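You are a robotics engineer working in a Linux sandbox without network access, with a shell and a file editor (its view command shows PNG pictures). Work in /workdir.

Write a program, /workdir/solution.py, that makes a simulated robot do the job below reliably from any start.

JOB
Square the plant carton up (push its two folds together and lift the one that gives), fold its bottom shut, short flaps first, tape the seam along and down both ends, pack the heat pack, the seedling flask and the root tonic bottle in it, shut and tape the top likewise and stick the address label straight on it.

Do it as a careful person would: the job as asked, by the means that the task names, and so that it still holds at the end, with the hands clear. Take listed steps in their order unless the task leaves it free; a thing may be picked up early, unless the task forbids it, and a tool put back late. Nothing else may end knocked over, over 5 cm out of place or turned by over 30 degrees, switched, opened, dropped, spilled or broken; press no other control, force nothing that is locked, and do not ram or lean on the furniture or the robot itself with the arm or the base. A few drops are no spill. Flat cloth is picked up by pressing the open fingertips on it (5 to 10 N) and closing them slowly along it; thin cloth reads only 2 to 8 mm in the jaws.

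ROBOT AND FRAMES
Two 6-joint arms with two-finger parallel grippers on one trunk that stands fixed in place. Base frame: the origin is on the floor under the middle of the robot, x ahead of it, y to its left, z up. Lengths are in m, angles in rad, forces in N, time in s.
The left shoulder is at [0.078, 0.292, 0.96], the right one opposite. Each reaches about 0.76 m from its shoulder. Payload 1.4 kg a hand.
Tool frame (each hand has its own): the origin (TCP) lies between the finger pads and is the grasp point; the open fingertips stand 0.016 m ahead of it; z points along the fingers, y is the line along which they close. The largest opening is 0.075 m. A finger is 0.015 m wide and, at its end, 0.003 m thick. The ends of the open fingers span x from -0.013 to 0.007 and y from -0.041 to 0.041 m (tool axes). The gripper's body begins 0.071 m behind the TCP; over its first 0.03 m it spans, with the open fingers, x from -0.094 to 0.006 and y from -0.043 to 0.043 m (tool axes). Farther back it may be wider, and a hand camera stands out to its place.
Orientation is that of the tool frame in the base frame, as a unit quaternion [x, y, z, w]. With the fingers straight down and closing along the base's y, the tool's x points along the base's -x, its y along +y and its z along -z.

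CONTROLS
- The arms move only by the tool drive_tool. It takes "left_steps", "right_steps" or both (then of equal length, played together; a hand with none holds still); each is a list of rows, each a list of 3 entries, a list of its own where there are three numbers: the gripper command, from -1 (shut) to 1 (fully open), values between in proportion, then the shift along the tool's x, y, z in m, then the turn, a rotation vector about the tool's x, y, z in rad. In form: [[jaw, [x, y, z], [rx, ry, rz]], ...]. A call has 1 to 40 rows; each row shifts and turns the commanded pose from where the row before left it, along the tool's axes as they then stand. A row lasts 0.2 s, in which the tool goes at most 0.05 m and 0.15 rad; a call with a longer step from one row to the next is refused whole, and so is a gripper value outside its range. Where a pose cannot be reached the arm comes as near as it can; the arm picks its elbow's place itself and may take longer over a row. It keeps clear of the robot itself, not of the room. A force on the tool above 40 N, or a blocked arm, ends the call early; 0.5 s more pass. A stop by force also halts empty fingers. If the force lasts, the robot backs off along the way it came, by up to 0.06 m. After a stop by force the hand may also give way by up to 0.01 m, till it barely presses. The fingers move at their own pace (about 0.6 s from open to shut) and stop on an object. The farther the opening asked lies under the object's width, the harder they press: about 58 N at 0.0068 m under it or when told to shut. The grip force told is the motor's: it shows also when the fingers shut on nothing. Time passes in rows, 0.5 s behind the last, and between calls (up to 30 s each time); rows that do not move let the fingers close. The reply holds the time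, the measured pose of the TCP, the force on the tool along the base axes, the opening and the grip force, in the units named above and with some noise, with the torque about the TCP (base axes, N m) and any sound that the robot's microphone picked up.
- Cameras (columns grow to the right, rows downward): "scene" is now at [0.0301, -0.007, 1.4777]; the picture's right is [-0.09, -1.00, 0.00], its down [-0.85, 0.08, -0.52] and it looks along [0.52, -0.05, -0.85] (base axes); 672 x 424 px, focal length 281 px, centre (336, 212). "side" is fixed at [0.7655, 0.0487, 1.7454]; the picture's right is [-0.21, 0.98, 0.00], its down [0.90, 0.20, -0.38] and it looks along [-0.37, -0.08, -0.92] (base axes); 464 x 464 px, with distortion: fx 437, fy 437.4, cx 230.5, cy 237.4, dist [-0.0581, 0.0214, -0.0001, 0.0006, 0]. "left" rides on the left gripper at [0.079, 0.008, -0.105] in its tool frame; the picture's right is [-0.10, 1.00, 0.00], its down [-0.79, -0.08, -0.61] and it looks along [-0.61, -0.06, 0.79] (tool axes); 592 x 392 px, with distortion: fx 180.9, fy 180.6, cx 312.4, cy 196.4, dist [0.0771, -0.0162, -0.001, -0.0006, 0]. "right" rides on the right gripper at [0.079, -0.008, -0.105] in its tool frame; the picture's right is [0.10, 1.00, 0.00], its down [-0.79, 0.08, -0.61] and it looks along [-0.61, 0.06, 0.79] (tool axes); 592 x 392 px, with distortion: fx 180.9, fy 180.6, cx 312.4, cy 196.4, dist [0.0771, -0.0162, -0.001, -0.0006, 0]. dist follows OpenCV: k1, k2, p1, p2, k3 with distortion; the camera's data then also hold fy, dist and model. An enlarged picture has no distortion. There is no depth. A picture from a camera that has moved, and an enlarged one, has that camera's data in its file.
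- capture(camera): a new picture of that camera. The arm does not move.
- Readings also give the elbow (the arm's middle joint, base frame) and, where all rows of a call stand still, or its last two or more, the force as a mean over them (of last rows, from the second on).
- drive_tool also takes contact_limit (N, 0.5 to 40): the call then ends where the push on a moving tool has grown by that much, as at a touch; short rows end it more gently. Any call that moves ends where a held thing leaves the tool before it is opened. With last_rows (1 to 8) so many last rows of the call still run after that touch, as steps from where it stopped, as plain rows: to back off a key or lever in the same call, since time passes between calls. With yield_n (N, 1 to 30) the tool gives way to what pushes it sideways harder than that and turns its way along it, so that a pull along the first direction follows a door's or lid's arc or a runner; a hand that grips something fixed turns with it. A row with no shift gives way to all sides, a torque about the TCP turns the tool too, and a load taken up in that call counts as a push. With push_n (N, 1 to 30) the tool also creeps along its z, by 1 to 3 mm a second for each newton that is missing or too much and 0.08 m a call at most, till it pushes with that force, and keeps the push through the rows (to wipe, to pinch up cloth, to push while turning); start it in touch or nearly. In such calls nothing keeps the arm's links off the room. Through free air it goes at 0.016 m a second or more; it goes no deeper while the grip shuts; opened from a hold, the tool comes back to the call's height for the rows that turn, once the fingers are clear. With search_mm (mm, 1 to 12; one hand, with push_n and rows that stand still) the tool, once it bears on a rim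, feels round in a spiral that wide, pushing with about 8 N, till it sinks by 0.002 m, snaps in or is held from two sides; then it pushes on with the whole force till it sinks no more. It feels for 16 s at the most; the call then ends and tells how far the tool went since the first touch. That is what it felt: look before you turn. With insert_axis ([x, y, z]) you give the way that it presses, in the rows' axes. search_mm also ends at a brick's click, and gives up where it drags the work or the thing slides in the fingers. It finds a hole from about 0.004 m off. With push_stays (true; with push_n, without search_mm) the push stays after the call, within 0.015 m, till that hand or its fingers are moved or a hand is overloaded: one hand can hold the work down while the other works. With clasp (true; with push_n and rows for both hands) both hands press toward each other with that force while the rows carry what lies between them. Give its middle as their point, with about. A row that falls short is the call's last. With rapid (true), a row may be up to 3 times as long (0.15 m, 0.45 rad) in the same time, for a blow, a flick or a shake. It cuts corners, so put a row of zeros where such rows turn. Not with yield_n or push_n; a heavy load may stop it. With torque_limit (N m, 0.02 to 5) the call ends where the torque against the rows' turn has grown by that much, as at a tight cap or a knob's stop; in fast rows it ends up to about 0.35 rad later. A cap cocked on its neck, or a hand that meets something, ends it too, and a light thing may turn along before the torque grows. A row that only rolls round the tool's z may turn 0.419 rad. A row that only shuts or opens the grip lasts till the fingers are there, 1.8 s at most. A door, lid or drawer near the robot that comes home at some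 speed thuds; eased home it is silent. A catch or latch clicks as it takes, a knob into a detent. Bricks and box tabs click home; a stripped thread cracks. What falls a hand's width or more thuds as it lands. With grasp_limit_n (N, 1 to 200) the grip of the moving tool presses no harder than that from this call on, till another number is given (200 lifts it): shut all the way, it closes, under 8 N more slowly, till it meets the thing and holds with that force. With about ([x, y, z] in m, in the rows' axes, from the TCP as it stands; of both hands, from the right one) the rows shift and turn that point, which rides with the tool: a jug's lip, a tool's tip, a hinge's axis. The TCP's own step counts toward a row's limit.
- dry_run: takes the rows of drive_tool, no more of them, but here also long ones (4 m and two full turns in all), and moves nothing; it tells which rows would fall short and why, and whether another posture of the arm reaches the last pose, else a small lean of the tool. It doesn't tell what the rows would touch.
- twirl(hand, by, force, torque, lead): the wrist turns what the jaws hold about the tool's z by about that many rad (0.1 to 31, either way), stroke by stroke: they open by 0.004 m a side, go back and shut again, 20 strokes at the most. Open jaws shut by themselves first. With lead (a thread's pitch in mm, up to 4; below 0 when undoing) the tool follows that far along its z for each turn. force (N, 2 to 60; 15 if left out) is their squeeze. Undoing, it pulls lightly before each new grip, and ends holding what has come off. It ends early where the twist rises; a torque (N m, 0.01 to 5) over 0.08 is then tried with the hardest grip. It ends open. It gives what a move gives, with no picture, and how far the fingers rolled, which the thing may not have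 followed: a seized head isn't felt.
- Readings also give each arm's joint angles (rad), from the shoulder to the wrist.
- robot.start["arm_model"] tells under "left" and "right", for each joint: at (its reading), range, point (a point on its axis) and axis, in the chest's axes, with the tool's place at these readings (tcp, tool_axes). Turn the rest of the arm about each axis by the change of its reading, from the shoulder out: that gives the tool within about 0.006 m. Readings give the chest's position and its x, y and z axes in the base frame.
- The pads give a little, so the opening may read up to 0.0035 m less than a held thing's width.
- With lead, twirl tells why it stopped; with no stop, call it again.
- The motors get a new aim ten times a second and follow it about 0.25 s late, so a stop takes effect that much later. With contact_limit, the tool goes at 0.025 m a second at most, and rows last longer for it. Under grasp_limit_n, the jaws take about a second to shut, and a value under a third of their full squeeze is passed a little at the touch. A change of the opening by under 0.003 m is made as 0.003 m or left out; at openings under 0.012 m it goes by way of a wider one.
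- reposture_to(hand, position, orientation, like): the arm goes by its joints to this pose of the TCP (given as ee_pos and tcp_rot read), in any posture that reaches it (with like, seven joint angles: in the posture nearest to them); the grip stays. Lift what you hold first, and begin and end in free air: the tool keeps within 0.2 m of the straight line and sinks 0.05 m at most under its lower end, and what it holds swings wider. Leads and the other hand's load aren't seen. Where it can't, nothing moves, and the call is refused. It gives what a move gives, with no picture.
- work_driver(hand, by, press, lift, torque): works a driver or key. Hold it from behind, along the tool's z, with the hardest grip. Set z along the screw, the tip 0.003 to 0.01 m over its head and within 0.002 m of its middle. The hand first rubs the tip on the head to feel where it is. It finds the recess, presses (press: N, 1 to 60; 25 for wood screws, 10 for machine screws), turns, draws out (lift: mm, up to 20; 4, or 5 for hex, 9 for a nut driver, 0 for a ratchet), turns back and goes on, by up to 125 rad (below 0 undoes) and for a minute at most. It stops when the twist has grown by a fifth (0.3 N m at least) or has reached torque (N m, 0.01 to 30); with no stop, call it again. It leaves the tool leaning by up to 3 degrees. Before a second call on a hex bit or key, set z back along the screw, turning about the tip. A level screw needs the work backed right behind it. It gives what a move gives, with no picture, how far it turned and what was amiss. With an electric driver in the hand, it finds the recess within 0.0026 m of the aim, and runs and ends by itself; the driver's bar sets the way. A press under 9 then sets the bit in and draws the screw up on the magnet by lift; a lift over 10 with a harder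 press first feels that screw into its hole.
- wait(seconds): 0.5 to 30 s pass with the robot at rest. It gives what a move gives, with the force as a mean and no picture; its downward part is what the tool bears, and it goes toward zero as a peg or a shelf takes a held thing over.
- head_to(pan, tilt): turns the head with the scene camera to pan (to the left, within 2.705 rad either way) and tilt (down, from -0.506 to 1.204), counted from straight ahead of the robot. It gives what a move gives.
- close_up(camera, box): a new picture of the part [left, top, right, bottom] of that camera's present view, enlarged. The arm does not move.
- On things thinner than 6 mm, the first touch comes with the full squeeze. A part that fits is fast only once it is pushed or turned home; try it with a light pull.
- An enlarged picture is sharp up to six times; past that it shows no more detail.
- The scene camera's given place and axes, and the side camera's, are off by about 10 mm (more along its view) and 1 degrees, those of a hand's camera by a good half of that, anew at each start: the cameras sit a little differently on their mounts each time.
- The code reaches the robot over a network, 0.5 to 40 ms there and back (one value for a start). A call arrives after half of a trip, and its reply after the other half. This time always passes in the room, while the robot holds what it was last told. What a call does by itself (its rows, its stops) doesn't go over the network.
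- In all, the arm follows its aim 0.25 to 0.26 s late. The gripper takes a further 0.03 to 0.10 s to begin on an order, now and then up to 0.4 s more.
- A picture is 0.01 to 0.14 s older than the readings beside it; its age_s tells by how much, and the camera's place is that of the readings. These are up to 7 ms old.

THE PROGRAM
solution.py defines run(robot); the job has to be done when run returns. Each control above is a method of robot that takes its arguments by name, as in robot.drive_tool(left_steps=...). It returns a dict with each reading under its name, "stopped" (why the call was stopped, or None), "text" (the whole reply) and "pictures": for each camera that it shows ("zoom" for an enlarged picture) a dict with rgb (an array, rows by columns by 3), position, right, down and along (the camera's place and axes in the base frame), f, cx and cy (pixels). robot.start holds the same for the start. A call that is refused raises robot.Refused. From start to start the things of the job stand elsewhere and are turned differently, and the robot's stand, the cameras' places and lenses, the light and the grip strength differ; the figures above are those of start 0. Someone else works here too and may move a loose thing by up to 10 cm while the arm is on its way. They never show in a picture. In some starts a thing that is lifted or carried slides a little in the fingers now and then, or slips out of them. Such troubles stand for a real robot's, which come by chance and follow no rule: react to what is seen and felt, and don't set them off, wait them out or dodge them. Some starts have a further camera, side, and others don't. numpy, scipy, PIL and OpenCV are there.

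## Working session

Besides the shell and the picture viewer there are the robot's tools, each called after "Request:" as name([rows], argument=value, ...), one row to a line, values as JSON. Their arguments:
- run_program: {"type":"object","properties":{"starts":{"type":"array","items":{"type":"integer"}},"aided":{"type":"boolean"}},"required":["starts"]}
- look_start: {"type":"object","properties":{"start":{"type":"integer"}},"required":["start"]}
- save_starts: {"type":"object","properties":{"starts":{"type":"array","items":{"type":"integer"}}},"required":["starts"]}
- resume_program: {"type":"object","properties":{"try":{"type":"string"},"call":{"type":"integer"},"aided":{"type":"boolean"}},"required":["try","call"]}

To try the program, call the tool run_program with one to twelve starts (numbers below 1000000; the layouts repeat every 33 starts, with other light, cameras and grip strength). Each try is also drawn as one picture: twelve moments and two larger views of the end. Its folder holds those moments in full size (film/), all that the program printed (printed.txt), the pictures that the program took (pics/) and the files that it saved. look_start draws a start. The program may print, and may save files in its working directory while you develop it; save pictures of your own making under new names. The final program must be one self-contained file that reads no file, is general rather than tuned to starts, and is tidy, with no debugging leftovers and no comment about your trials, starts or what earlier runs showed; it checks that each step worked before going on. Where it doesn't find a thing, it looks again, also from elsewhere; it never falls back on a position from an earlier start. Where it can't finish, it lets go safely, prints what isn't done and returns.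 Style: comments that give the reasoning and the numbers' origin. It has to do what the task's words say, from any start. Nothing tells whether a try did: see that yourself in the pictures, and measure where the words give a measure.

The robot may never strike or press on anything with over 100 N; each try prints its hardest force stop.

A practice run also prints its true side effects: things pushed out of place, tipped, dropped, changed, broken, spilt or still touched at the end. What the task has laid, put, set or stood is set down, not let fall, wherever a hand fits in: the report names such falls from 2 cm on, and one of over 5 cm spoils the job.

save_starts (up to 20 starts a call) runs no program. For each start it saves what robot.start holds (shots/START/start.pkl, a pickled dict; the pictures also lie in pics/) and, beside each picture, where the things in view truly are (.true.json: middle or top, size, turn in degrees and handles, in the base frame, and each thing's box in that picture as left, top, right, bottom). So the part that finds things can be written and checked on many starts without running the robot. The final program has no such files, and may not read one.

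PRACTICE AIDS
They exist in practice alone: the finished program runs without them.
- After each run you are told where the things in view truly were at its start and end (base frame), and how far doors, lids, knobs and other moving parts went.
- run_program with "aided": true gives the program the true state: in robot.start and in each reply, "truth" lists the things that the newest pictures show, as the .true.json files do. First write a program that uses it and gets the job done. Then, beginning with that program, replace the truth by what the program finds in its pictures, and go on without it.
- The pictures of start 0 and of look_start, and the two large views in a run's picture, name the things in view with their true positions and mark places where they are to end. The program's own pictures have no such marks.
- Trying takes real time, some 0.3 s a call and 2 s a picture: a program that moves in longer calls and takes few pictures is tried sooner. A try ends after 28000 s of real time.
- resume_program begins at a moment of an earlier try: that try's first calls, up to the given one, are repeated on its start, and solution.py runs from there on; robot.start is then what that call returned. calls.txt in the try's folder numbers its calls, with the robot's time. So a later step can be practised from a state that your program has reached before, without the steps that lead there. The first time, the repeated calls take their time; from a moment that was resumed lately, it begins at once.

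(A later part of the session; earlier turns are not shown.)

```bash
cd /workdir; wc -l src/*; ls exp | tr '\n' ' '
```

```text
  142 src/a_kin.py
  193 src/b_rig.py
  208 src/c_see.py
   93 src/d_room.py
  104 src/dev.py
  173 src/e_cal.py
  157 src/f_carton.py
  120 src/g_job.py
  280 src/h_square.py
  100 src/i_turn.py
  171 src/j_fold.py
  172 src/k_tape.py
  127 src/l_pack.py
    7 src/x_job.py
 2047 total
e1.py e10.py e11.py e12.py e13.py e14.py e15.py e16.py e17.py e18.py e19.py e2.py e20.py e21.py e22.py e23.py e24.py e25.py e26.py e27.py e28.py e29.py e3.py e30.py e31.py e32.py e33.py e34.py e35.py e36.py e37.py e38.py e39.py e4.py e40.py e41.py e42.py e43.py e44.py e45.py e46.py e47.py e48.py e5.py e6.py e7.py e8.py e9.py gunkin.py k0.py k1.py k10.py k11.py k12.py k13.py k14.py k15.py k16.py k17.py k18.py k19.py k2.py k3.py k4.py k5.py k6.py k7.py k8.py k9.py m1.py t0.py 
```

```bash
cd /workdir; cat src/b_rig.py src/dev.py
```

```text
# ------------------------------------------------------------------- motion

HANDS = ("left", "right")
OPEN, SHUT = 1.0, -1.0
MAX_OPENING = 0.075
TIP = 0.016                                 # the fingertips' place along the tool's z
STIFFNESS = vec(80, 80, 80, 12, 12, 12)     # N m per rad: each joint's torque over its lag, from the readings
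LAG = vec(0.004, 0.011, 0.009, 0.010, 0.010, 0.008)     # rad by which friction holds each joint back


class Failed(Exception):
    """A step did not work and cannot be put right."""


def jaw_for(width):
    return float(np.clip(2 * width / MAX_OPENING - 1, -1, 1))


def line(A, B, step=0.03, turn=0.12):
    """Poses from A (left out) to B, no more than step (m) and turn (rad) apart."""
    d, a = apart(A, B)
    n = max(1, math.ceil(max(d / step, a / turn) - 1e-6))
    return [blend(A, B, (i + 1) / n) for i in range(n)]


def through(A, ways, step=0.03, turn=0.12):
    out = []
    for B in ways:
        out += line(A, B, step, turn)
        A = B
    return out


class Arm:
    """One arm, steered by true tool poses in the base frame.

    The motors' readings differ from true poses by the joints' zero offsets and a shift of the whole arm.
    The joints are soft springs with friction, so the command is the aim plus what each joint will lag by:
    its friction, the load's weight and the push that is wanted.
    """

    def __init__(self, rig, hand):
        self.rig, self.hand = rig, hand
        self.offset, self.shift = np.zeros(6), np.zeros(3)
        self.jaw = jaw_for(self.opening())
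        self.weight, self.weight_at = 0.0, np.zeros(3)
        self.push_at = vec(0, 0, TIP)       # where in the tool frame a push acts
        self.restart()

    def restart(self):
        """Take the arm to be told just where it is, as at the start and after a stop."""
        self.told, self.aim = self.motor_pose(), self.read()
        self.lead, self.trim = np.zeros(6), np.zeros(6)
        self.push = np.zeros(3)

    def motor_pose(self):
        reply = self.rig.reply
        return pose(reply[self.hand + "_ee_pos"], Rotation.from_quat(reply[self.hand + "_tcp_rot"]).as_matrix())

    def joints(self):
        return ik(self.hand, self.motor_pose())[0]

    def tool_at(self, q):
        return shifted(fk(self.hand, q + self.offset), self.shift)

    def read(self):
        return self.tool_at(self.joints())

    def solve(self, T):
        """The motors' angles for a true pose, and their margin to the joints' ends."""
        q, margin = ik(self.hand, shifted(T, -self.shift), self.offset)
        return q - self.offset, margin

    def margin(self, T):
        return self.solve(T)[1]

    def set_offset(self, offset, shift):
        q = self.solve(self.aim)[0]
        self.offset, self.shift = offset, shift
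        self.aim = self.tool_at(q)

    def opening(self):
        return self.rig.reply[self.hand + "_opening"]

    def force(self):
        return np.array(self.rig.reply[self.hand + "_contact_force"])

    def command(self, T, push):
        """Take T as the next aim; returns the motor pose to ask for."""
        q = self.solve(T)[0]
        change = q - self.solve(self.aim)[0]
        self.aim = T
        self.lead = np.clip(self.lead + 10 * change, -LAG, LAG)
        self.trim = self.trim * math.exp(-np.linalg.norm(change) / 0.5)     # a trim holds near its posture only
        tool, points, axes = chain(self.hand, q + self.offset)
        moment = (np.cross(apply(tool, self.push_at) - points, push)
                  + np.cross(apply(tool, self.weight_at) - points, self.weight * UP))
        q = q + self.lead + self.trim + np.sum(axes * moment, 1) / STIFFNESS
        return fk(self.hand, np.clip(q, Q_LOW + 0.005, Q_HIGH - 0.005))

    def move(self, *ways, step=0.03, turn=0.12, push=None, **options):
        """Along straight lines; the push (N, base axes) changes evenly to the one given, or to none."""
        return self.rig.play({self: through(self.aim, ways, step, turn)}, {self: push}, **options)

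    def move_by(self, d, **options):
        return self.move(shifted(self.aim, d), **options)

    def arc(self, T, start=None):
        """The path to T that is straight in the joints; unlike a straight line it never leaves their range."""
        a, b = self.solve(self.aim if start is None else start)[0], self.solve(T)[0]
        fine = [self.tool_at(a + (b - a) * s) for s in np.linspace(0, 1, 21)]
        worst = np.max([apart(A, B) for A, B in zip(fine, fine[1:])], axis=0)
        n = max(1, math.ceil(20 * max(worst[0] / 0.035, worst[1] / 0.11)))
        return [self.tool_at(a + (b - a) * (i + 1) / n) for i in range(n)]

    def swing(self, T):
        return self.rig.play({self: self.arc(T)})

    def grip(self, jaw, force=None):
        self.jaw = jaw
        options = {} if force is None else {"grasp_limit_n": force}
        self.rig.play({self: [self.aim]}, {self: self.push}, **options)
        return self.opening()

    def settle(self, tolerance=0.001, tries=4):
        """In free air: trim each joint until the tool reads its aim."""
        for _ in range(tries):
            d, a = apart(self.read(), self.aim)
            if d < tolerance and a < 12 * tolerance:
                break
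            error = self.solve(self.aim)[0] - self.joints()
            off = np.abs(error) > tolerance * vec(1, 1, 1, 2, 2, 5)
            self.lead = np.where(off, 0.8 * LAG * np.sign(error), self.lead)
            self.trim = np.clip(self.trim + np.where(off, error, 0) * 0.9, -0.1, 0.1)
            self.rig.play({self: [self.aim]}, {self: self.push})


class Rig:
    """The robot with its two arms and its last readings."""

    def __init__(self, robot):
        self.robot = robot
        self.reply = robot.start
        self.left, self.right = self.arms = [Arm(self, hand) for hand in HANDS]

    def arm(self, hand):
        return self.left if hand == "left" else self.right

    def call(self, name, **args):
        reply = getattr(self.robot, name)(**args)
        if "left_ee_pos" in reply:
            self.reply = reply
        return reply

    def play(self, paths, pushes=None, **options):
        """Run each arm's poses, one a row, side by side. Returns why it stopped early, or None.

        drive_tool's rows count from the commanded pose, which the robot does not tell, so it is tracked here.
        """
        n, commands = max(len(p) for p in paths.values()), {}
        for arm, path in paths.items():
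            push = (pushes or {}).get(arm)
            push = np.zeros(3) if push is None else np.asarray(push, float)
            pushed = push if push.ndim == 2 else np.linspace(arm.push, push, n + 1)[1:]
            commands[arm] = [arm.told] + [arm.command(path[min(i, len(path) - 1)], pushed[i]) for i in range(n)]
            arm.push = pushed[-1]
        rows = {arm: [] for arm in paths}
        for i in range(n):
            parts = max(len(line(c[i], c[i + 1], 0.048, 0.145)) for c in commands.values())
            for arm, c in commands.items():
                D = [inv(blend(c[i], c[i + 1], k / parts)) @ blend(c[i], c[i + 1], (k + 1) / parts) for k in range(parts)]
                rows[arm] += [[arm.jaw, d[:3, 3].tolist(), rotvec(d[:3, :3]).tolist()] for d in D]
                arm.told = c[i + 1]
        for first in range(0, len(rows[arm]), 40):
            reply = self.call("drive_tool", **{a.hand + "_steps": r[first:first + 40] for a, r in rows.items()}, **options)
            why = reply["stopped"] or ("out of reach" if "out of reach" in reply["text"] else None)
            if why:
                for arm in paths:
                    arm.restart()
                return why
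        return None

    def move_both(self, left, right, step=0.03, turn=0.12, pushes=(None, None), **options):
        goals = dict(zip(self.arms, (left, right)))
        n = max(len(line(arm.aim, T, step, turn)) for arm, T in goals.items())
        return self.play({arm: [blend(arm.aim, T, (i + 1) / n) for i in range(n)] for arm, T in goals.items()},
                         dict(zip(self.arms, pushes)), **options)

    def picture(self, camera, box=None):
        if box is None:
            return self.call("capture", camera=camera)["pictures"][camera]
        return self.call("close_up", camera=camera, box=[int(round(v)) for v in box])["pictures"]["zoom"]

import pickle, sys, time as _time
np.set_printoptions(precision=4,suppress=True,linewidth=170)
_LOG=open('log.txt','w')
_REC=[]
_N0=0
_STATE=None
def ncall(): return _N0+len(_REC)
def log(*a):
    print(*a,file=_LOG); _LOG.flush()
_call=Rig.call
def _c(self,name,**args):
    r=_call(self,name,**args)
    _REC.append(dict(n=ncall()+1,name=name,args=args,aim={a.hand:a.aim for a in self.arms},told={a.hand:a.told for a in self.arms},r={k:v for k,v in r.items() if k!='pictures'},last={k:v for k,v in self.reply.items() if k not in('pictures','arm_model','truth','text')},
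        pics={c:{a:b for a,b in p.items() if a!='rgb'} for c,p in r['pictures'].items()}))
    if r['stopped'] or 'out of reach' in r['text']:
        log('  !! call',ncall(),name,r['stopped'],[l for l in r['text'].split('\n') if 'reach' in l])
    return r
Rig.call=_c
def st(tag,*arms,C=None,at=None):
    for a in arms or _W.rig.arms:
        M=a.read();p=apply(M,a.push_at if at is None else at)
        log('[%d]'%ncall(),tag,a.hand[0],'tip',(p if C is None else apply(inv(C),p)).round(4),'m-a',((M[:3,3]-a.aim[:3,3])*1000).round(0),'a%.1f'%math.degrees(apart(M,a.aim)[1]),'F',a.force(),'op %.4f'%a.opening())
def truth(rig,keys=None):
    for r in _REC[::-1]:
        if 'truth' in r['r']: return {t['name']:t for t in r['r']['truth']}
    return {t['name']:t for t in rig.robot.start['truth']}
def tr(rig,tag=''):
    t=truth(rig)
    c=t.get('plant carton',{})
    log('   T',tag,c.get('centre'),c.get('yaw'),c.get('tilt'),{''.join(x[0] for x in k.split()[2:]).replace('bbf','Kb').replace('btf','Kt').replace('fbf','Fb').replace('ftf','Ft').replace('lbf','Lb').replace('ltf','Lt').replace('rbf','Rb').replace('rtf','Rt'):v['now'] for k,v in sorted(t.items()) if 'now' in v and 'plant carton' in k})
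def dump():
    pickle.dump(_REC,open('rec.pkl','wb'))
def zoom_at(rig,cam,p,half,name=None):
    if cam not in _W.eyes.wide: _W.eyes.wide[cam]=View(rig.picture(cam))
    v=_W.eyes.wide[cam] if cam=='side' else _W.eyes.lens(cam)
    u=v.project(np.array(p));r=v.f[0]*half/apply(inv(v.T),p)[2];rx=r*v.size[0]/v.size[1]
    pic=rig.picture(cam,[max(0,u[0]-rx),max(0,u[1]-r),min(v.size[0],u[0]+rx),min(v.size[1],u[1]+r)])
    if name: cv2.imwrite(name+'.png',pic['rgb'][:,:,::-1])
    return pic
def snap(rig,name,p=(0.42,0.03,0.82),half=0.22,cams=('scene','side')):
    ims=[]
    for cam in cams:
        try:
            if cam in HANDS: im=rig.picture(cam)['rgb']
            else: im=zoom_at(rig,cam,p,half)['rgb']
        except Exception as e:
            log('snap',cam,e); continue
        ims.append(cv2.resize(im,(im.shape[1]*424//im.shape[0],424),interpolation=cv2.INTER_AREA))
    im=np.hstack(ims)[:,:,::-1].copy()
    cv2.putText(im,name+' [%d]'%ncall(),(5,18),0,0.6,(0,255,255),2)
    cv2.imwrite('s_%03d_%s.png'%(ncall(),name),im)
def note(*a): log('[%d]'%ncall(),*a)
class W: pass
import io
class _P(pickle.Pickler):
    def persistent_id(self,o):
        if o is _W.rig.robot: return 'robot'
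        if isinstance(o,type) and globals().get(o.__name__) is o and o.__name__ in _OWN: return 'c:'+o.__name__
        if isinstance(o,np.ndarray) and o.ndim==3 and o.dtype==np.uint8: return 'img'
def _load(b,robot):
    class U(pickle.Unpickler):
        def persistent_load(self,k): return robot if k=='robot' else None if k=='img' else globals()[k[2:]]
    return U(io.BytesIO(b)).load()
def ckpt(w,name):
    reply=w.rig.reply;w.rig.reply={k:v for k,v in reply.items() if k not in('pictures','arm_model','truth','text')}
    f=io.BytesIO();_P(f,4).dump(w.__dict__);w.rig.reply=reply
    pickle.dump((ncall(),f.getvalue()),open('ck_%s.pkl'%name,'wb'))
    log('CKPT',name,ncall())
_OWN=('Carton','Gun','Thing','Room','Rig','Arm','Eyes','View','Job')
def run(robot):
    global _N0
    w=Job.__new__(Job) if 'Job' in globals() else W()
    if _STATE:
        _N0,b=pickle.loads(_STATE);w.__dict__.update(_load(b,robot))
        if 'left_ee_pos' in robot.start: w.rig.reply=robot.start
    elif 'Job' in globals(): w.__init__(robot)
    else:
        w.rig=Rig(robot); w.eyes=Eyes(w.rig)
    global _W; _W=w
    try: main(w)
    except Exception:
        import traceback; log(traceback.format_exc()); print('EXC',traceback.format_exc()[-200:])
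    finally: dump()
def true_things(rig):
    t=truth(rig);out={}
    for k in ('heat pack','seedling flask','root tonic bottle','label feeder','address label','green tape gun'):
        if k in t: out[k]=Thing(flat_pose(*t[k]['centre'][:2],rad(t[k]['yaw']),t[k]['centre'][2]),np.array(t[k]['size'])/2,k[0] in 'sr')
    return out
def gaps(a,T,things={},op=None):
    b=body_balls(a.hand,T,a.opening() if op is None else op)
    return 'm%.2f own%.0f '%(a.margin(T),own_gap(b)*1000)+' '.join('%s %.0f'%(k.split()[-1],t.gap(b)*1000) for k,t in things.items() if t.gap(b)<0.03)+' z%.0f'%(((b[:,2]-b[:,3]).min()-TABLE)*1000)
def cheat(w,off=(0.006,0.003)):
    if not hasattr(w,'things'): Room.__init__(w,w.rig)
    w.eyes.look()
    names={'heat pack':'heat pack','seedling flask':'flask','root tonic bottle':'bottle','label feeder':'feeder','address label':'label','green tape gun':'gun'}
    for k,t in true_things(w.rig).items():
        t.T[:2,3]+=off;w.things[names[k]]=t
    if 'label' in w.things:
        l=w.things['label'];w.things['feeder']=Thing(pose(l.T[:3,3]*(1,1,0)+(0,0,0.7775),l.T[:3,:3])@pose((0,0.026,0)),(0.06,0.059,0.0375))
    log({k:t.T[:3,3].round(3).tolist() for k,t in w.things.items()})
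def gun_truth(w):
    w.rig.picture('scene');g=truth(w.rig)['green tape gun'];log('   G',g['centre'],g['yaw'],g['tilt'],g.get('handles'))
    return flat_pose(*(vec(*g['handles'][0][:2])+(0.006,0.003)),rad(g['yaw']),GUN_Z)
```

```bash
cd /workdir; cat src/d_room.py src/g_job.py src/k_tape.py
```

```text
# ----------------------------------------------------------------- clearance
# The gripper's outline was measured in enlarged pictures. Each finger is a wedge, straight along the
# tool's +x side, where the camera stands out on its stalk.

FINGER = ((0.016, -0.003, 0.008, 0.003), (0.005, -0.014, 0.009, 0.004), (-0.006, -0.025, 0.010, 0.006),
          (-0.023, -0.043, 0.010, 0.015), (-0.040, -0.062, 0.010, 0.025), (-0.052, -0.090, 0.010, 0.028),
          (-0.066, -0.090, 0.010, 0.030))  # z, from x, to x, thickness


def hand_balls(opening):
    """Balls (x, y, z, radius) in the tool frame that stand for the gripper."""
    balls = [(x, s * (opening / 2 + y), z, 0.0) for z, x0, x1, thick in FINGER for s in (-1, 1) for y in (0, thick)
             for x in np.linspace(x0, x1, 2 + int((x1 - x0) / 0.03))]
    balls += [(x, y, -0.077, 0.010) for x in (-0.085, -0.057, -0.028, 0.0) for y in (-0.035, -0.012, 0.012, 0.035)]
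    balls += [(-0.044, 0, z, 0.031) for z in (-0.10, -0.125)] + [(-0.08, 0, -0.098, 0.014)]
    balls += [(x, 0, -0.122, 0.008) for x in (-0.005, 0.012, 0.029, 0.046, 0.063)] + [(0.087, 0, -0.117, 0.021)]
    return np.array(balls)


FINGER_BALLS = np.count_nonzero(hand_balls(0)[:, 3] == 0)       # these come first


def arm_balls(hand, q):
    """Balls that stand for the wrist's motors and the two links."""
    _, (_, shoulder, elbow, pitch, wrist, _), axes = chain(hand, q)
    balls = [(*wrist, 0.042), (*pitch, 0.045)] + [(*(wrist + 0.04 * axes[4]), 0.04)]
    balls += [(*(pitch + (elbow - pitch) * s), 0.045) for s in np.arange(1, 6) / 5]
    return np.array(balls + [(*(elbow + (shoulder - elbow) * s), 0.05) for s in (0.25, 0.5, 0.75)])


def placed_balls(T, balls):
    return np.column_stack([apply(T, balls[:, :3]), balls[:, 3]])


def body_balls(hand, T, opening):
    return np.vstack([placed_balls(T, hand_balls(opening)), arm_balls(hand, ik(hand, T)[0])])


def balls_gap(a, b):
    return (np.linalg.norm(a[:, None, :3] - b[:, :3], axis=2) - a[:, 3:] - b[:, 3]).min()


class Thing:
    """A box, or an upright cylinder, about the pose T."""

    def __init__(self, T, half, is_round=False):
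        self.T, self.half, self.is_round = T, np.asarray(half, float), is_round

    def gap(self, balls):
        p = np.abs((balls[:, :3] - self.T[:3, 3]) @ self.T[:3, :3])
        if self.is_round:
            p = np.column_stack([np.hypot(p[:, 0], p[:, 1]) - self.half[0], p[:, 2] - self.half[2]])
        else:
            p = p - self.half
        return (np.linalg.norm(np.maximum(p, 0), axis=1) + np.minimum(p.max(1), 0) - balls[:, 3]).min()

    def rim(self):
        """Points round its upper edge."""
        if self.is_round:
            return placed_balls(self.T, np.array([(math.cos(a), math.sin(a), 1, 0) for a in np.arange(16) * math.pi / 8]) * (*self.half, 0))
        return self.footprint() + vec(0, 0, self.half[2], 0)

    def shell(self):
        """Points round its top, its middle and its foot."""
        top = self.rim() if self.is_round else self.rim()[::2]
        return np.vstack([top - vec(0, 0, s * self.half[2], 0) for s in (0, 1, 2)])

    def footprint(self):
        """Balls along its outline, at half its height."""
        if self.is_round:
            return np.array([[*self.T[:3, 3], self.half[0]]])
        s = np.linspace(-1, 1, 9)
        return placed_balls(self.T, np.array([(a, b, 0, 0) for a in s for b in s if 1 in (abs(a), abs(b))]) * (*self.half, 0))


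# The robot's own platform, head pole and arm columns, fitted to what dry_run refuses.
OWN_BODY = [Thing(pose((0.0, 0.0, 0.75)), (0.16, 0.48, 0.10)), Thing(pose((0.0, 0.0, 1.1)), (0.045, 0.045, 0.5), True)]
OWN_COLUMNS = [Thing(pose((BASE_X, s * BASE_Y, 0.9)), (0.045, 0.045, 0.13), True) for s in (1, -1)]


def own_gap(balls):
    return min(clearance(balls, OWN_BODY), clearance(balls[:-4], OWN_COLUMNS))      # the last balls are the upper arm


def clearance(balls, things):
    return min((t.gap(balls) for t in things), default=1.0)


def tip_pose(point, R, at=(0.002, 0.0, TIP)):
    """The tool pose with axes R whose point at (the shut fingertips, unless given) lies at point."""
    return pose(point - R @ np.asarray(at, float), R)



# ---------------------------------------------------------- moving about safely

class Room:
    """What stands where, and ways for the arms that keep off it."""

    def __init__(self, rig):
        self.rig = rig
        self.things = {}
        self.held = {hand: np.zeros((0, 4)) for hand in HANDS}      # balls in the tool frame for what a hand carries

    def other(self, arm):
        return self.rig.right if arm is self.rig.left else self.rig.left

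    def balls(self, arm, T=None, opening=None):
        T = arm.aim if T is None else T
        opening = max(arm.opening(), (arm.jaw + 1) / 2 * MAX_OPENING) if opening is None else opening
        return np.vstack([placed_balls(T, self.held[arm.hand]), body_balls(arm.hand, T, opening)])

    def hiding(self):
        return np.vstack([self.balls(arm, arm.read()) for arm in self.rig.arms])

    def gaps(self, arm, T, skip=(), opening=None, beside=None):
        """The room (m) that the arm has at T: to its joints' ends, the robot's body, the other arm and each thing."""
        balls = self.balls(arm, T, opening)
        gaps = [arm.margin(T) / 8, own_gap(balls) - 0.015]
        if "arm" not in skip:
            gaps.append(balls_gap(balls, self.balls(self.other(arm)) if beside is None else beside))
        if "table" not in skip:
            gaps.append((balls[:, 2] - balls[:, 3]).min() - TABLE)
        return vec(*gaps, *(t.gap(balls) for name, t in self.things.items() if name not in skip))

    def gap(self, *args):
        return self.gaps(*args).min()

    def travel(self, arm, T, skip=()):
        """Swing to T, by way of other poses if the direct way comes nearer to anything than its two ends do."""
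        if arm.margin(T) < -0.02:
            raise Failed("the %s arm cannot reach where it has to go" % arm.hand)
        start, beside, rng = arm.aim, self.balls(self.other(arm)), np.random.default_rng(0)
        ends = np.minimum(self.gaps(arm, start, skip), self.gaps(arm, T, skip))
        need = np.minimum(ends - 0.003, np.r_[0.01, 0.015, 0.045, [0.03] * (len(ends) - 3)])
        lifts = [vec(*d) for d in ((0, 0, 0.06), (0, 0, 0.12), (-0.04, 0, 0.2), (-0.04, 0.08 * SIDE[arm.hand], 0.06))]
        routes = [[]] + [[shifted(P, d)] for d in lifts for P in (T, start)]
        routes += [[shifted(start, a), shifted(T, b)] for a in lifts for b in lifts]
        routes += [[shifted(start, d), PARK[arm.hand], shifted(T, d)] for d in lifts]
        a, b = arm.solve(start)[0], arm.solve(T)[0]
        routes += [[arm.tool_at(q + rng.normal(0, 0.35, 6) - vec(0, 0.2, 0, 0, 0, 0)) for q in middles]
                   for middles in [[(a + b) / 2]] * 40 + [[a, b]] * 80]
        best, way = -1.0, None
        for ways in routes:
            if any(arm.margin(P) < 0.05 for P in ways):
                continue
            path, spare = sum((arm.arc(B, A) for A, B in zip([start] + ways, ways + [T])), []), 0.0
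            for P in path:
                spare = min(spare, (self.gaps(arm, P, skip, None, beside) - need).min())
                if spare <= best:
                    break
            if spare > best:
                best, way = spare, path
            if best == 0:
                break
        if best < -0.015:
            raise Failed("the %s arm finds no free way" % arm.hand)
        why = self.rig.play({arm: way})
        if why:
            raise Failed("the %s arm was stopped on its way: %s" % (arm.hand, why))

    def park(self, *arms):
        for arm in arms or self.rig.arms:
            if apart(arm.aim, PARK[arm.hand])[0] > 0.02:
                self.travel(arm, PARK[arm.hand])

    def carton_room(self, states):
        """The least room between the carton, in these states, and the other things."""
        points = np.vstack([t.shell() for name, t in self.things.items() if name != "carton"] + [vec(9, 0, 0, 0)])
        return min(carton.hull().gap(points) for carton in states)

    def room_on(self, arm, way, cartons, opening, floor, pinched=None):
        """The least room along a way on which the fingertips, and nothing else, touch the carton.

        Near the tips the room is counted in proportion, as an angle. Gives up once it is under floor.
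        """
        room = min(arm.margin(T) for T in way) / 8
        depth = (TIP - hand_balls(opening)[:, 2]) / 0.07
        for T, carton in zip(way, cartons):
            if room < floor:
                break
            balls = self.balls(arm, T, opening)[len(self.held[arm.hand]):]
            gaps = carton.gaps(balls)
            if pinched is not None:
                gaps[:FINGER_BALLS] = carton.gaps(balls[:FINGER_BALLS], pinched)
            gaps[:len(depth)] = np.where(depth > 0.2, gaps[:len(depth)] / np.clip(depth, 0.2, 1), 1)
            room = min(room, gaps.min(), self.gap(arm, T, ("arm", "carton"), opening))
        return room

    def best_ways(self, options, cartons, openings, enough=0.02, pinched=None):
        """Of each arm's ways (a pose for each of these states of the carton) the one, or the pair, with most room.

        The options come in the order of preference. Returns the index for each arm, and the room.
        """
        ranked = []
        for arm, ways in options.items():
            rooms, opening = [], openings[arm]
            for way in ways:
                rooms.append(min(enough, self.room_on(arm, way, cartons, opening, max(rooms, default=-1) - 0.012, pinched)))
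                if rooms.count(enough) == 12:
                    break
            ranked.append([(i, rooms[i], [self.balls(arm, T, opening) for T in ways[i]])
                           for i in sorted(range(len(rooms)), key=lambda i: -rooms[i])[:12]])
        if len(ranked) == 1:
            return ranked[0][0][:2]
        best = (None, None, -1.0)
        for i, room_i, balls_i in ranked[0]:
            for k, room_k, balls_k in ranked[1]:
                if min(room_i, room_k) > best[2]:
                    room = min(room_i, room_k, min(map(balls_gap, balls_i, balls_k)) - 0.015)
                    best = max(best, (i, k, room), key=lambda b: b[2])
        return best


# --------------------------------------------------------------------- taping
# The gun's frame lies in its handle: x toward the roller, y toward the side of the roll, z along the roll's axis.
# It lays tape toward its -y, and the blade behind the roller bites when the handle is leant far back.

ROLLER, ROLLER_RADIUS = vec(0.236, -0.033, 0), 0.012
ROLL = vec(0.130, 0.027, 0)
GUN_Z = TABLE + 0.029                   # of its frame, as it lies on its side
GUN_WEIGHT, GUN_MIDDLE = 4.0, vec(0.115, 0.015, 0)
HANDLE_WIDTH = 0.022
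FINGER_EDGE = vec(0.005, 0, TIP)        # where sloping fingers touch a level face
# The tape takes from about 4.5 N on and drags with 1 N. Card slides at a quarter of its load, between hand and
# top alike, so the hand that holds the carton presses with as much as it can without counting as blocked.
WALL_PUSH, TOP_PUSH, DRAG, HOLD_PUSH = 5.7, 8.0, 1.1, 15.0
TAB = 0.055                             # how far the roller goes down each end
FIRST_LEAN, LAST_LEAN = rad(8), rad(-52)
# The wrist cannot roll far enough to hold the gun upright in the grip in which it can take it from its place,
# so the gun is laid down crosswise and taken again with the hand turned round.
FIRST_GRIP, WORK_GRIP = pose((0.04, 0, -0.004), frame(-UP, EY)), pose((0.04, 0, -0.004), frame(-UP, -EY))
GUN_BALLS = np.array([(x, 0, 0, 0.017) for x in np.linspace(-0.045, 0.075, 6)] + [(*ROLL, 0.03)]
                     + [(*(ROLL + vec(0.044 * math.cos(a), 0.044 * math.sin(a), z)), 0.011)
                        for a in np.arange(14) * math.pi / 7 for z in (-0.018, 0.018)]
                     + [(x, y, z, 0.012) for x, y in (ROLLER[:2], (0.215, -0.018), (0.19, -0.02), (0.195, 0.005)) for z in (-0.016, 0.016)])


def gun_thing(G):
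    return Thing(G @ pose((0.0945, 0.018, 0)), (0.154, 0.063, 0.029))


def seam_frame(carton):
    """At the middle of the shut upper face: x along the seam, away from the robot, z up."""
    s = unit(carton.T[:3, 0] * (1, 1, 0))
    s *= np.sign(s[0] + s[1])
    return pose(carton.T[:3, 3] + RIM * UP, np.column_stack([s, np.cross(UP, s), UP]))


def gun_pose(x, z, lean, y=0.0):
    """In the seam's frame: the tool that has the roller's middle at (x, y, z) and the handle leant back by lean."""
    R = rot(EY, -lean) @ np.column_stack([-UP, -EX, EY])
    return pose(vec(x, y, z) - R @ ROLLER, R) @ WORK_GRIP


def hold_pose(x, heading, slope, z=0.0):
    """In the seam's frame: the open right hand with a fingertip on each long flap."""
    return tip_pose(vec(x, 0, z), pointing(rad(heading), rad(slope), math.pi), FINGER_EDGE)


class Taping(Folding):
    """The left hand works the gun while the right hand holds the flaps down."""

    def take_gun(self, G, grip):
        arm = self.rig.left
        arm.jaw = OPEN
        self.travel(arm, shifted(G @ grip, 0.08 * UP))
        arm.move(shifted(G @ grip, 0.035 * UP))
        arm.settle()
        arm.move(G @ grip, step=0.012)
        arm.settle()
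        note("gun", arm.grip(SHUT, 200))
        del self.things["gun"]
        self.held["left"] = placed_balls(inv(grip), GUN_BALLS)
        arm.weight, arm.weight_at, arm.push_at = GUN_WEIGHT, apply(inv(grip), GUN_MIDDLE), apply(inv(grip), ROLLER)
        arm.move_by(0.12 * UP)

    def lay_gun(self, G, grip):
        arm = self.rig.left
        self.travel(arm, shifted(G @ grip, 0.12 * UP))
        arm.move(shifted(G @ grip, 0.02 * UP))
        arm.settle(0.002)
        arm.move(G @ grip, step=0.005)
        arm.weight = 0.0
        arm.move(arm.aim)
        arm.grip(OPEN)
        self.held["left"] = np.zeros((0, 4))
        self.things["gun"] = gun_thing(G)
        arm.move_by(0.08 * UP)

    def crosswise(self):
        """A place for the gun on the bench beside its own, square to the arm."""
        roll = self.gun_home[:3, 3] + vec(-0.11, 0.16, 0)
        roll[1] = max(roll[1], 0.54)
        R = rot(UP, math.atan2(roll[1] + 0.09 - BASE_Y, roll[0] - 0.09 - BASE_X) - rad(95))
        return pose(roll - R @ ROLL, R)

    def roller(self):
        """Where the roller's middle is in the seam's frame."""
        arm = self.rig.left
        return apply(inv(self.seam) @ arm.read(), arm.push_at)

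    def steer(self, x, z, lean, along, up, step=0.005):
        """Take the roller to (x, z) with this push, and keep it over the seam. Returns where it got to."""
        self.rig.left.move(self.seam @ gun_pose(x, z, lean, self.across), step=step, turn=0.07,
                           push=self.seam[:3, :3] @ vec(along, 0, up))
        self.sounds += self.rig.reply.get("heard") or ""
        at = self.roller()
        self.across = np.clip(self.across - 0.6 * at[1], -0.015, 0.015)
        note("steer", vec(x, z, lean, along, up), at, self.rig.reply.get("heard"))
        return at

    def shut_long_flaps(self):
        """Catch both sprung flaps from above, then swing the arm aside to make room for the gun."""
        arm, S = self.rig.right, self.seam
        arm.jaw, arm.push_at = OPEN, FINGER_EDGE
        self.travel(arm, S @ hold_pose(0.04, 10, 45, 0.09))
        arm.move(S @ hold_pose(0.04, 10, 45, 0.06))
        arm.settle()
        arm.move(S @ hold_pose(0.04, 10, 45, 0.042), step=0.006)
        for z, force in ((0.03, 7), (0.015, 11), (0.0, 14)):
            arm.move(S @ hold_pose(0.04, 10, 45, z), step=0.005, push=-force * UP)
        self.rig.call("wait", seconds=SET_TIME)
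        self.set_carton(with_flaps(self.carton, LONG_FLAPS, math.pi / 2))
        arm.move(S @ hold_pose(0.04, 60, 28), turn=0.06, push=-11 * UP)
        arm.move(arm.aim, push=-HOLD_PUSH * UP)

    def lift_hold(self):
        arm = self.rig.right
        arm.move(arm.aim, push=-4 * UP)
        arm.move_by(0.05 * UP, step=0.01)

    def tape_first_end(self):
        """Up the near wall and round its edge. The soft arm would spring past the edge, so the push is eased there."""
        r, lean = ROLLER_RADIUS, FIRST_LEAN
        self.across, self.sounds = 0.0, ""
        self.travel(self.rig.left, self.seam @ gun_pose(-END - r - 0.025, -TAB, lean))
        self.rig.left.settle()
        self.steer(-END - r, -TAB, lean, 0, 0)
        wall = self.steer(-END - r, -TAB, lean, 2, 0)[0]
        self.steer(wall, -TAB, lean, 4, 0)
        self.steer(wall, -TAB, lean, WALL_PUSH, DRAG / 2)
        for z in (-0.04, -0.022, -0.008):
            at = self.steer(wall, z, lean, WALL_PUSH, DRAG)
        wall = self.steer(wall, z, lean, 2, DRAG)[0]
        while self.steer(wall, z := z + 0.004, lean, 2, DRAG)[0] < wall + 0.008 and z < 0.03:
            pass
        edge = wall + r - 0.004        # the grip gives
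        for x in edge + np.arange(0.012, 0.03, 0.004):
            if self.steer(x, r, lean, DRAG / 2, -1)[0] > edge + 0.01:
                break
        for force in (4, TOP_PUSH):
            self.steer(x, r, lean, DRAG / 2, -force)
        self.steer(edge + 0.045, r, lean, DRAG / 2, -TOP_PUSH)
        return edge

    def tape_top(self, edge):
        r = ROLLER_RADIUS
        self.lift_hold()
        self.park(self.rig.right)
        for s in np.arange(1, 6) / 5:
            self.steer(edge + 0.04 + s * (2 * END - 0.07), r, FIRST_LEAN + s * (LAST_LEAN - FIRST_LEAN), DRAG / 2, -TOP_PUSH, 0.008)
        arm, T = self.rig.right, self.seam @ hold_pose(-0.04, 20, 45)
        self.travel(arm, shifted(T, 0.03 * UP))
        arm.settle(0.002)
        arm.move(T, step=0.008, push=-3 * UP)
        arm.move(T, push=-9 * UP)
        arm.move(T, push=-HOLD_PUSH * UP)

    def tape_last_end(self, edge):
        r, lean, x = ROLLER_RADIUS, LAST_LEAN, edge - 0.014
        self.steer(x, r, lean, DRAG / 2, -TOP_PUSH)
        top = self.steer(x, r, lean, DRAG / 2, -2.5)[2]
        while self.steer(x := x + 0.004, top, lean, DRAG / 2, -2.5)[2] > top - 0.009 and x < edge + 0.03:
            pass
        for z in np.arange(-0.012, -0.03, -0.004):
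            if self.steer(edge + r, z, lean, -1, -DRAG / 2)[2] < -0.01:
                break
        wall = self.steer(edge + r, z, lean, -3, -DRAG / 2)[0]
        for z in (z, -0.035, -TAB):
            self.steer(wall, z, lean, -WALL_PUSH, -DRAG / 2)
        self.steer(wall, -TAB, lean, 0, 0)
        self.steer(wall + 0.02, -TAB + 0.01, rad(-42), 0, 0)
        self.steer(wall + 0.025, 0.06, rad(-25), 0, 0, 0.012)
```

```bash
cd /workdir; cat exp/e48.py exp/k19.py; sed -n 1,60p src/a_kin.py
```

```text
def main(w):
    global DEBUG
    rig=w.rig;L,R=rig.arms;S=w.seam
    def D(tag):
        rig.picture('scene');tr(rig,tag)
    e=w.tape_first_end();D('first');w.edge=e
    w.tape_top(e);D('top');ckpt(w,'top')
    w.tape_last_end(e+2*END);D('last');ckpt(w,'cut')
    w.lift_hold();w.park(R);w.travel(L,shifted(L.aim,vec(-0.1,0.2,0.03)));log(rig.reply.get('heard'))
    rig.call('wait',seconds=5);D('end');ckpt(w,'taped');snap(rig,'end',p=(0.46,0,0.82),half=0.15)
    G=w.gun_home
    w.lay_gun(w.crosswise(),WORK_GRIP);G=w.crosswise() if 'MOCK' in globals() else gun_truth(w)
    w.take_gun(G,FIRST_GRIP);w.lay_gun(w.gun_home,FIRST_GRIP);w.park();w.see_carton();ckpt(w,'home')
    snap(rig,'label',p=w.things['label'].T[:3,3],half=0.09)
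    T=pose(apply(S,(0.2,0.05,0.05)),pointing(rad(-20),rad(60),math.pi))
    for k in range(3):
        try: w.travel(L,T);snap(rig,'far',cams=('left',));break
        except Failed as e: log(e);T=shifted(T,(-0.03,0.02,0.02))
exec(open('tools.py').read())
w0,L,R=offline(78,'home');c0=w0.carton
for s in range(33):
  w=mock(s);L,R=w.rig.arms
  for k in ITEMS: del w.things[k]
  w.set_carton(c0);l=w.things.pop('label');f=w.things['feeder']
  out=[]
  for skew in (0,-30,30,-60,60):
    ok=[]
    for sl in (0,10,20,30,40,50,60):
        best=-1
        for arm in (R,L):
          for roll in (90,-90):
            T=l.T@tip_pose(vec(0,-0.057+0.014,0),pointing(rad(90+skew),rad(sl),rad(roll)),TIP_MIDDLE)
            if min(arm.margin(T),arm.margin(T@pose((0,0,-0.03))))<0.05: continue
            g=min(w.gap(arm,P,('arm',),0.02) for P in (T,T@pose((0,0,-0.03))))
            if g>0.003: ok.append('%d%s'%(sl,arm.hand[0]));break
          else: continue
          break
    out.append('%d:%s'%(skew,ok[0] if ok else '-'))
  print(s,l.T[:2,3],round(math.degrees(math.atan2(l.T[1,1],l.T[0,1]))),' '.join(out))
import copy
import math
import numpy as np
import cv2
from scipy.optimize import least_squares
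from scipy.spatial.transform import Rotation

# ------------------------------------------------------------------ geometry

UP = np.array([0.0, 0.0, 1.0])
EX = np.array([1.0, 0.0, 0.0])
EY = np.array([0.0, 1.0, 0.0])
rad = math.radians


def vec(*a):
    return np.array(a, float)


def unit(v):
    v = np.asarray(v, float)
    return v / np.linalg.norm(v)


def rot(axis, angle):
    return cv2.Rodrigues(unit(axis) * angle)[0]


def rotvec(R):
    return Rotation.from_matrix(R).as_rotvec()


def wrap(a):
    return (a + math.pi) % (2 * math.pi) - math.pi


def pose(p=0.0, R=np.eye(3)):
    T = np.eye(4)
    T[:3, :3] = R
    T[:3, 3] = p
    return T


def inv(T):
    return pose(-T[:3, :3].T @ T[:3, 3], T[:3, :3].T)


def apply(T, p):
    return np.asarray(p, float) @ T[:3, :3].T + T[:3, 3]


def shifted(T, d):
    return pose(T[:3, 3] + d, T[:3, :3])


def turned(T, point, axis, angle):
    """T turned about the line through point along axis."""
    R = rot(axis, angle)
    return pose(point + R @ (T[:3, 3] - point), R @ T[:3, :3])
```

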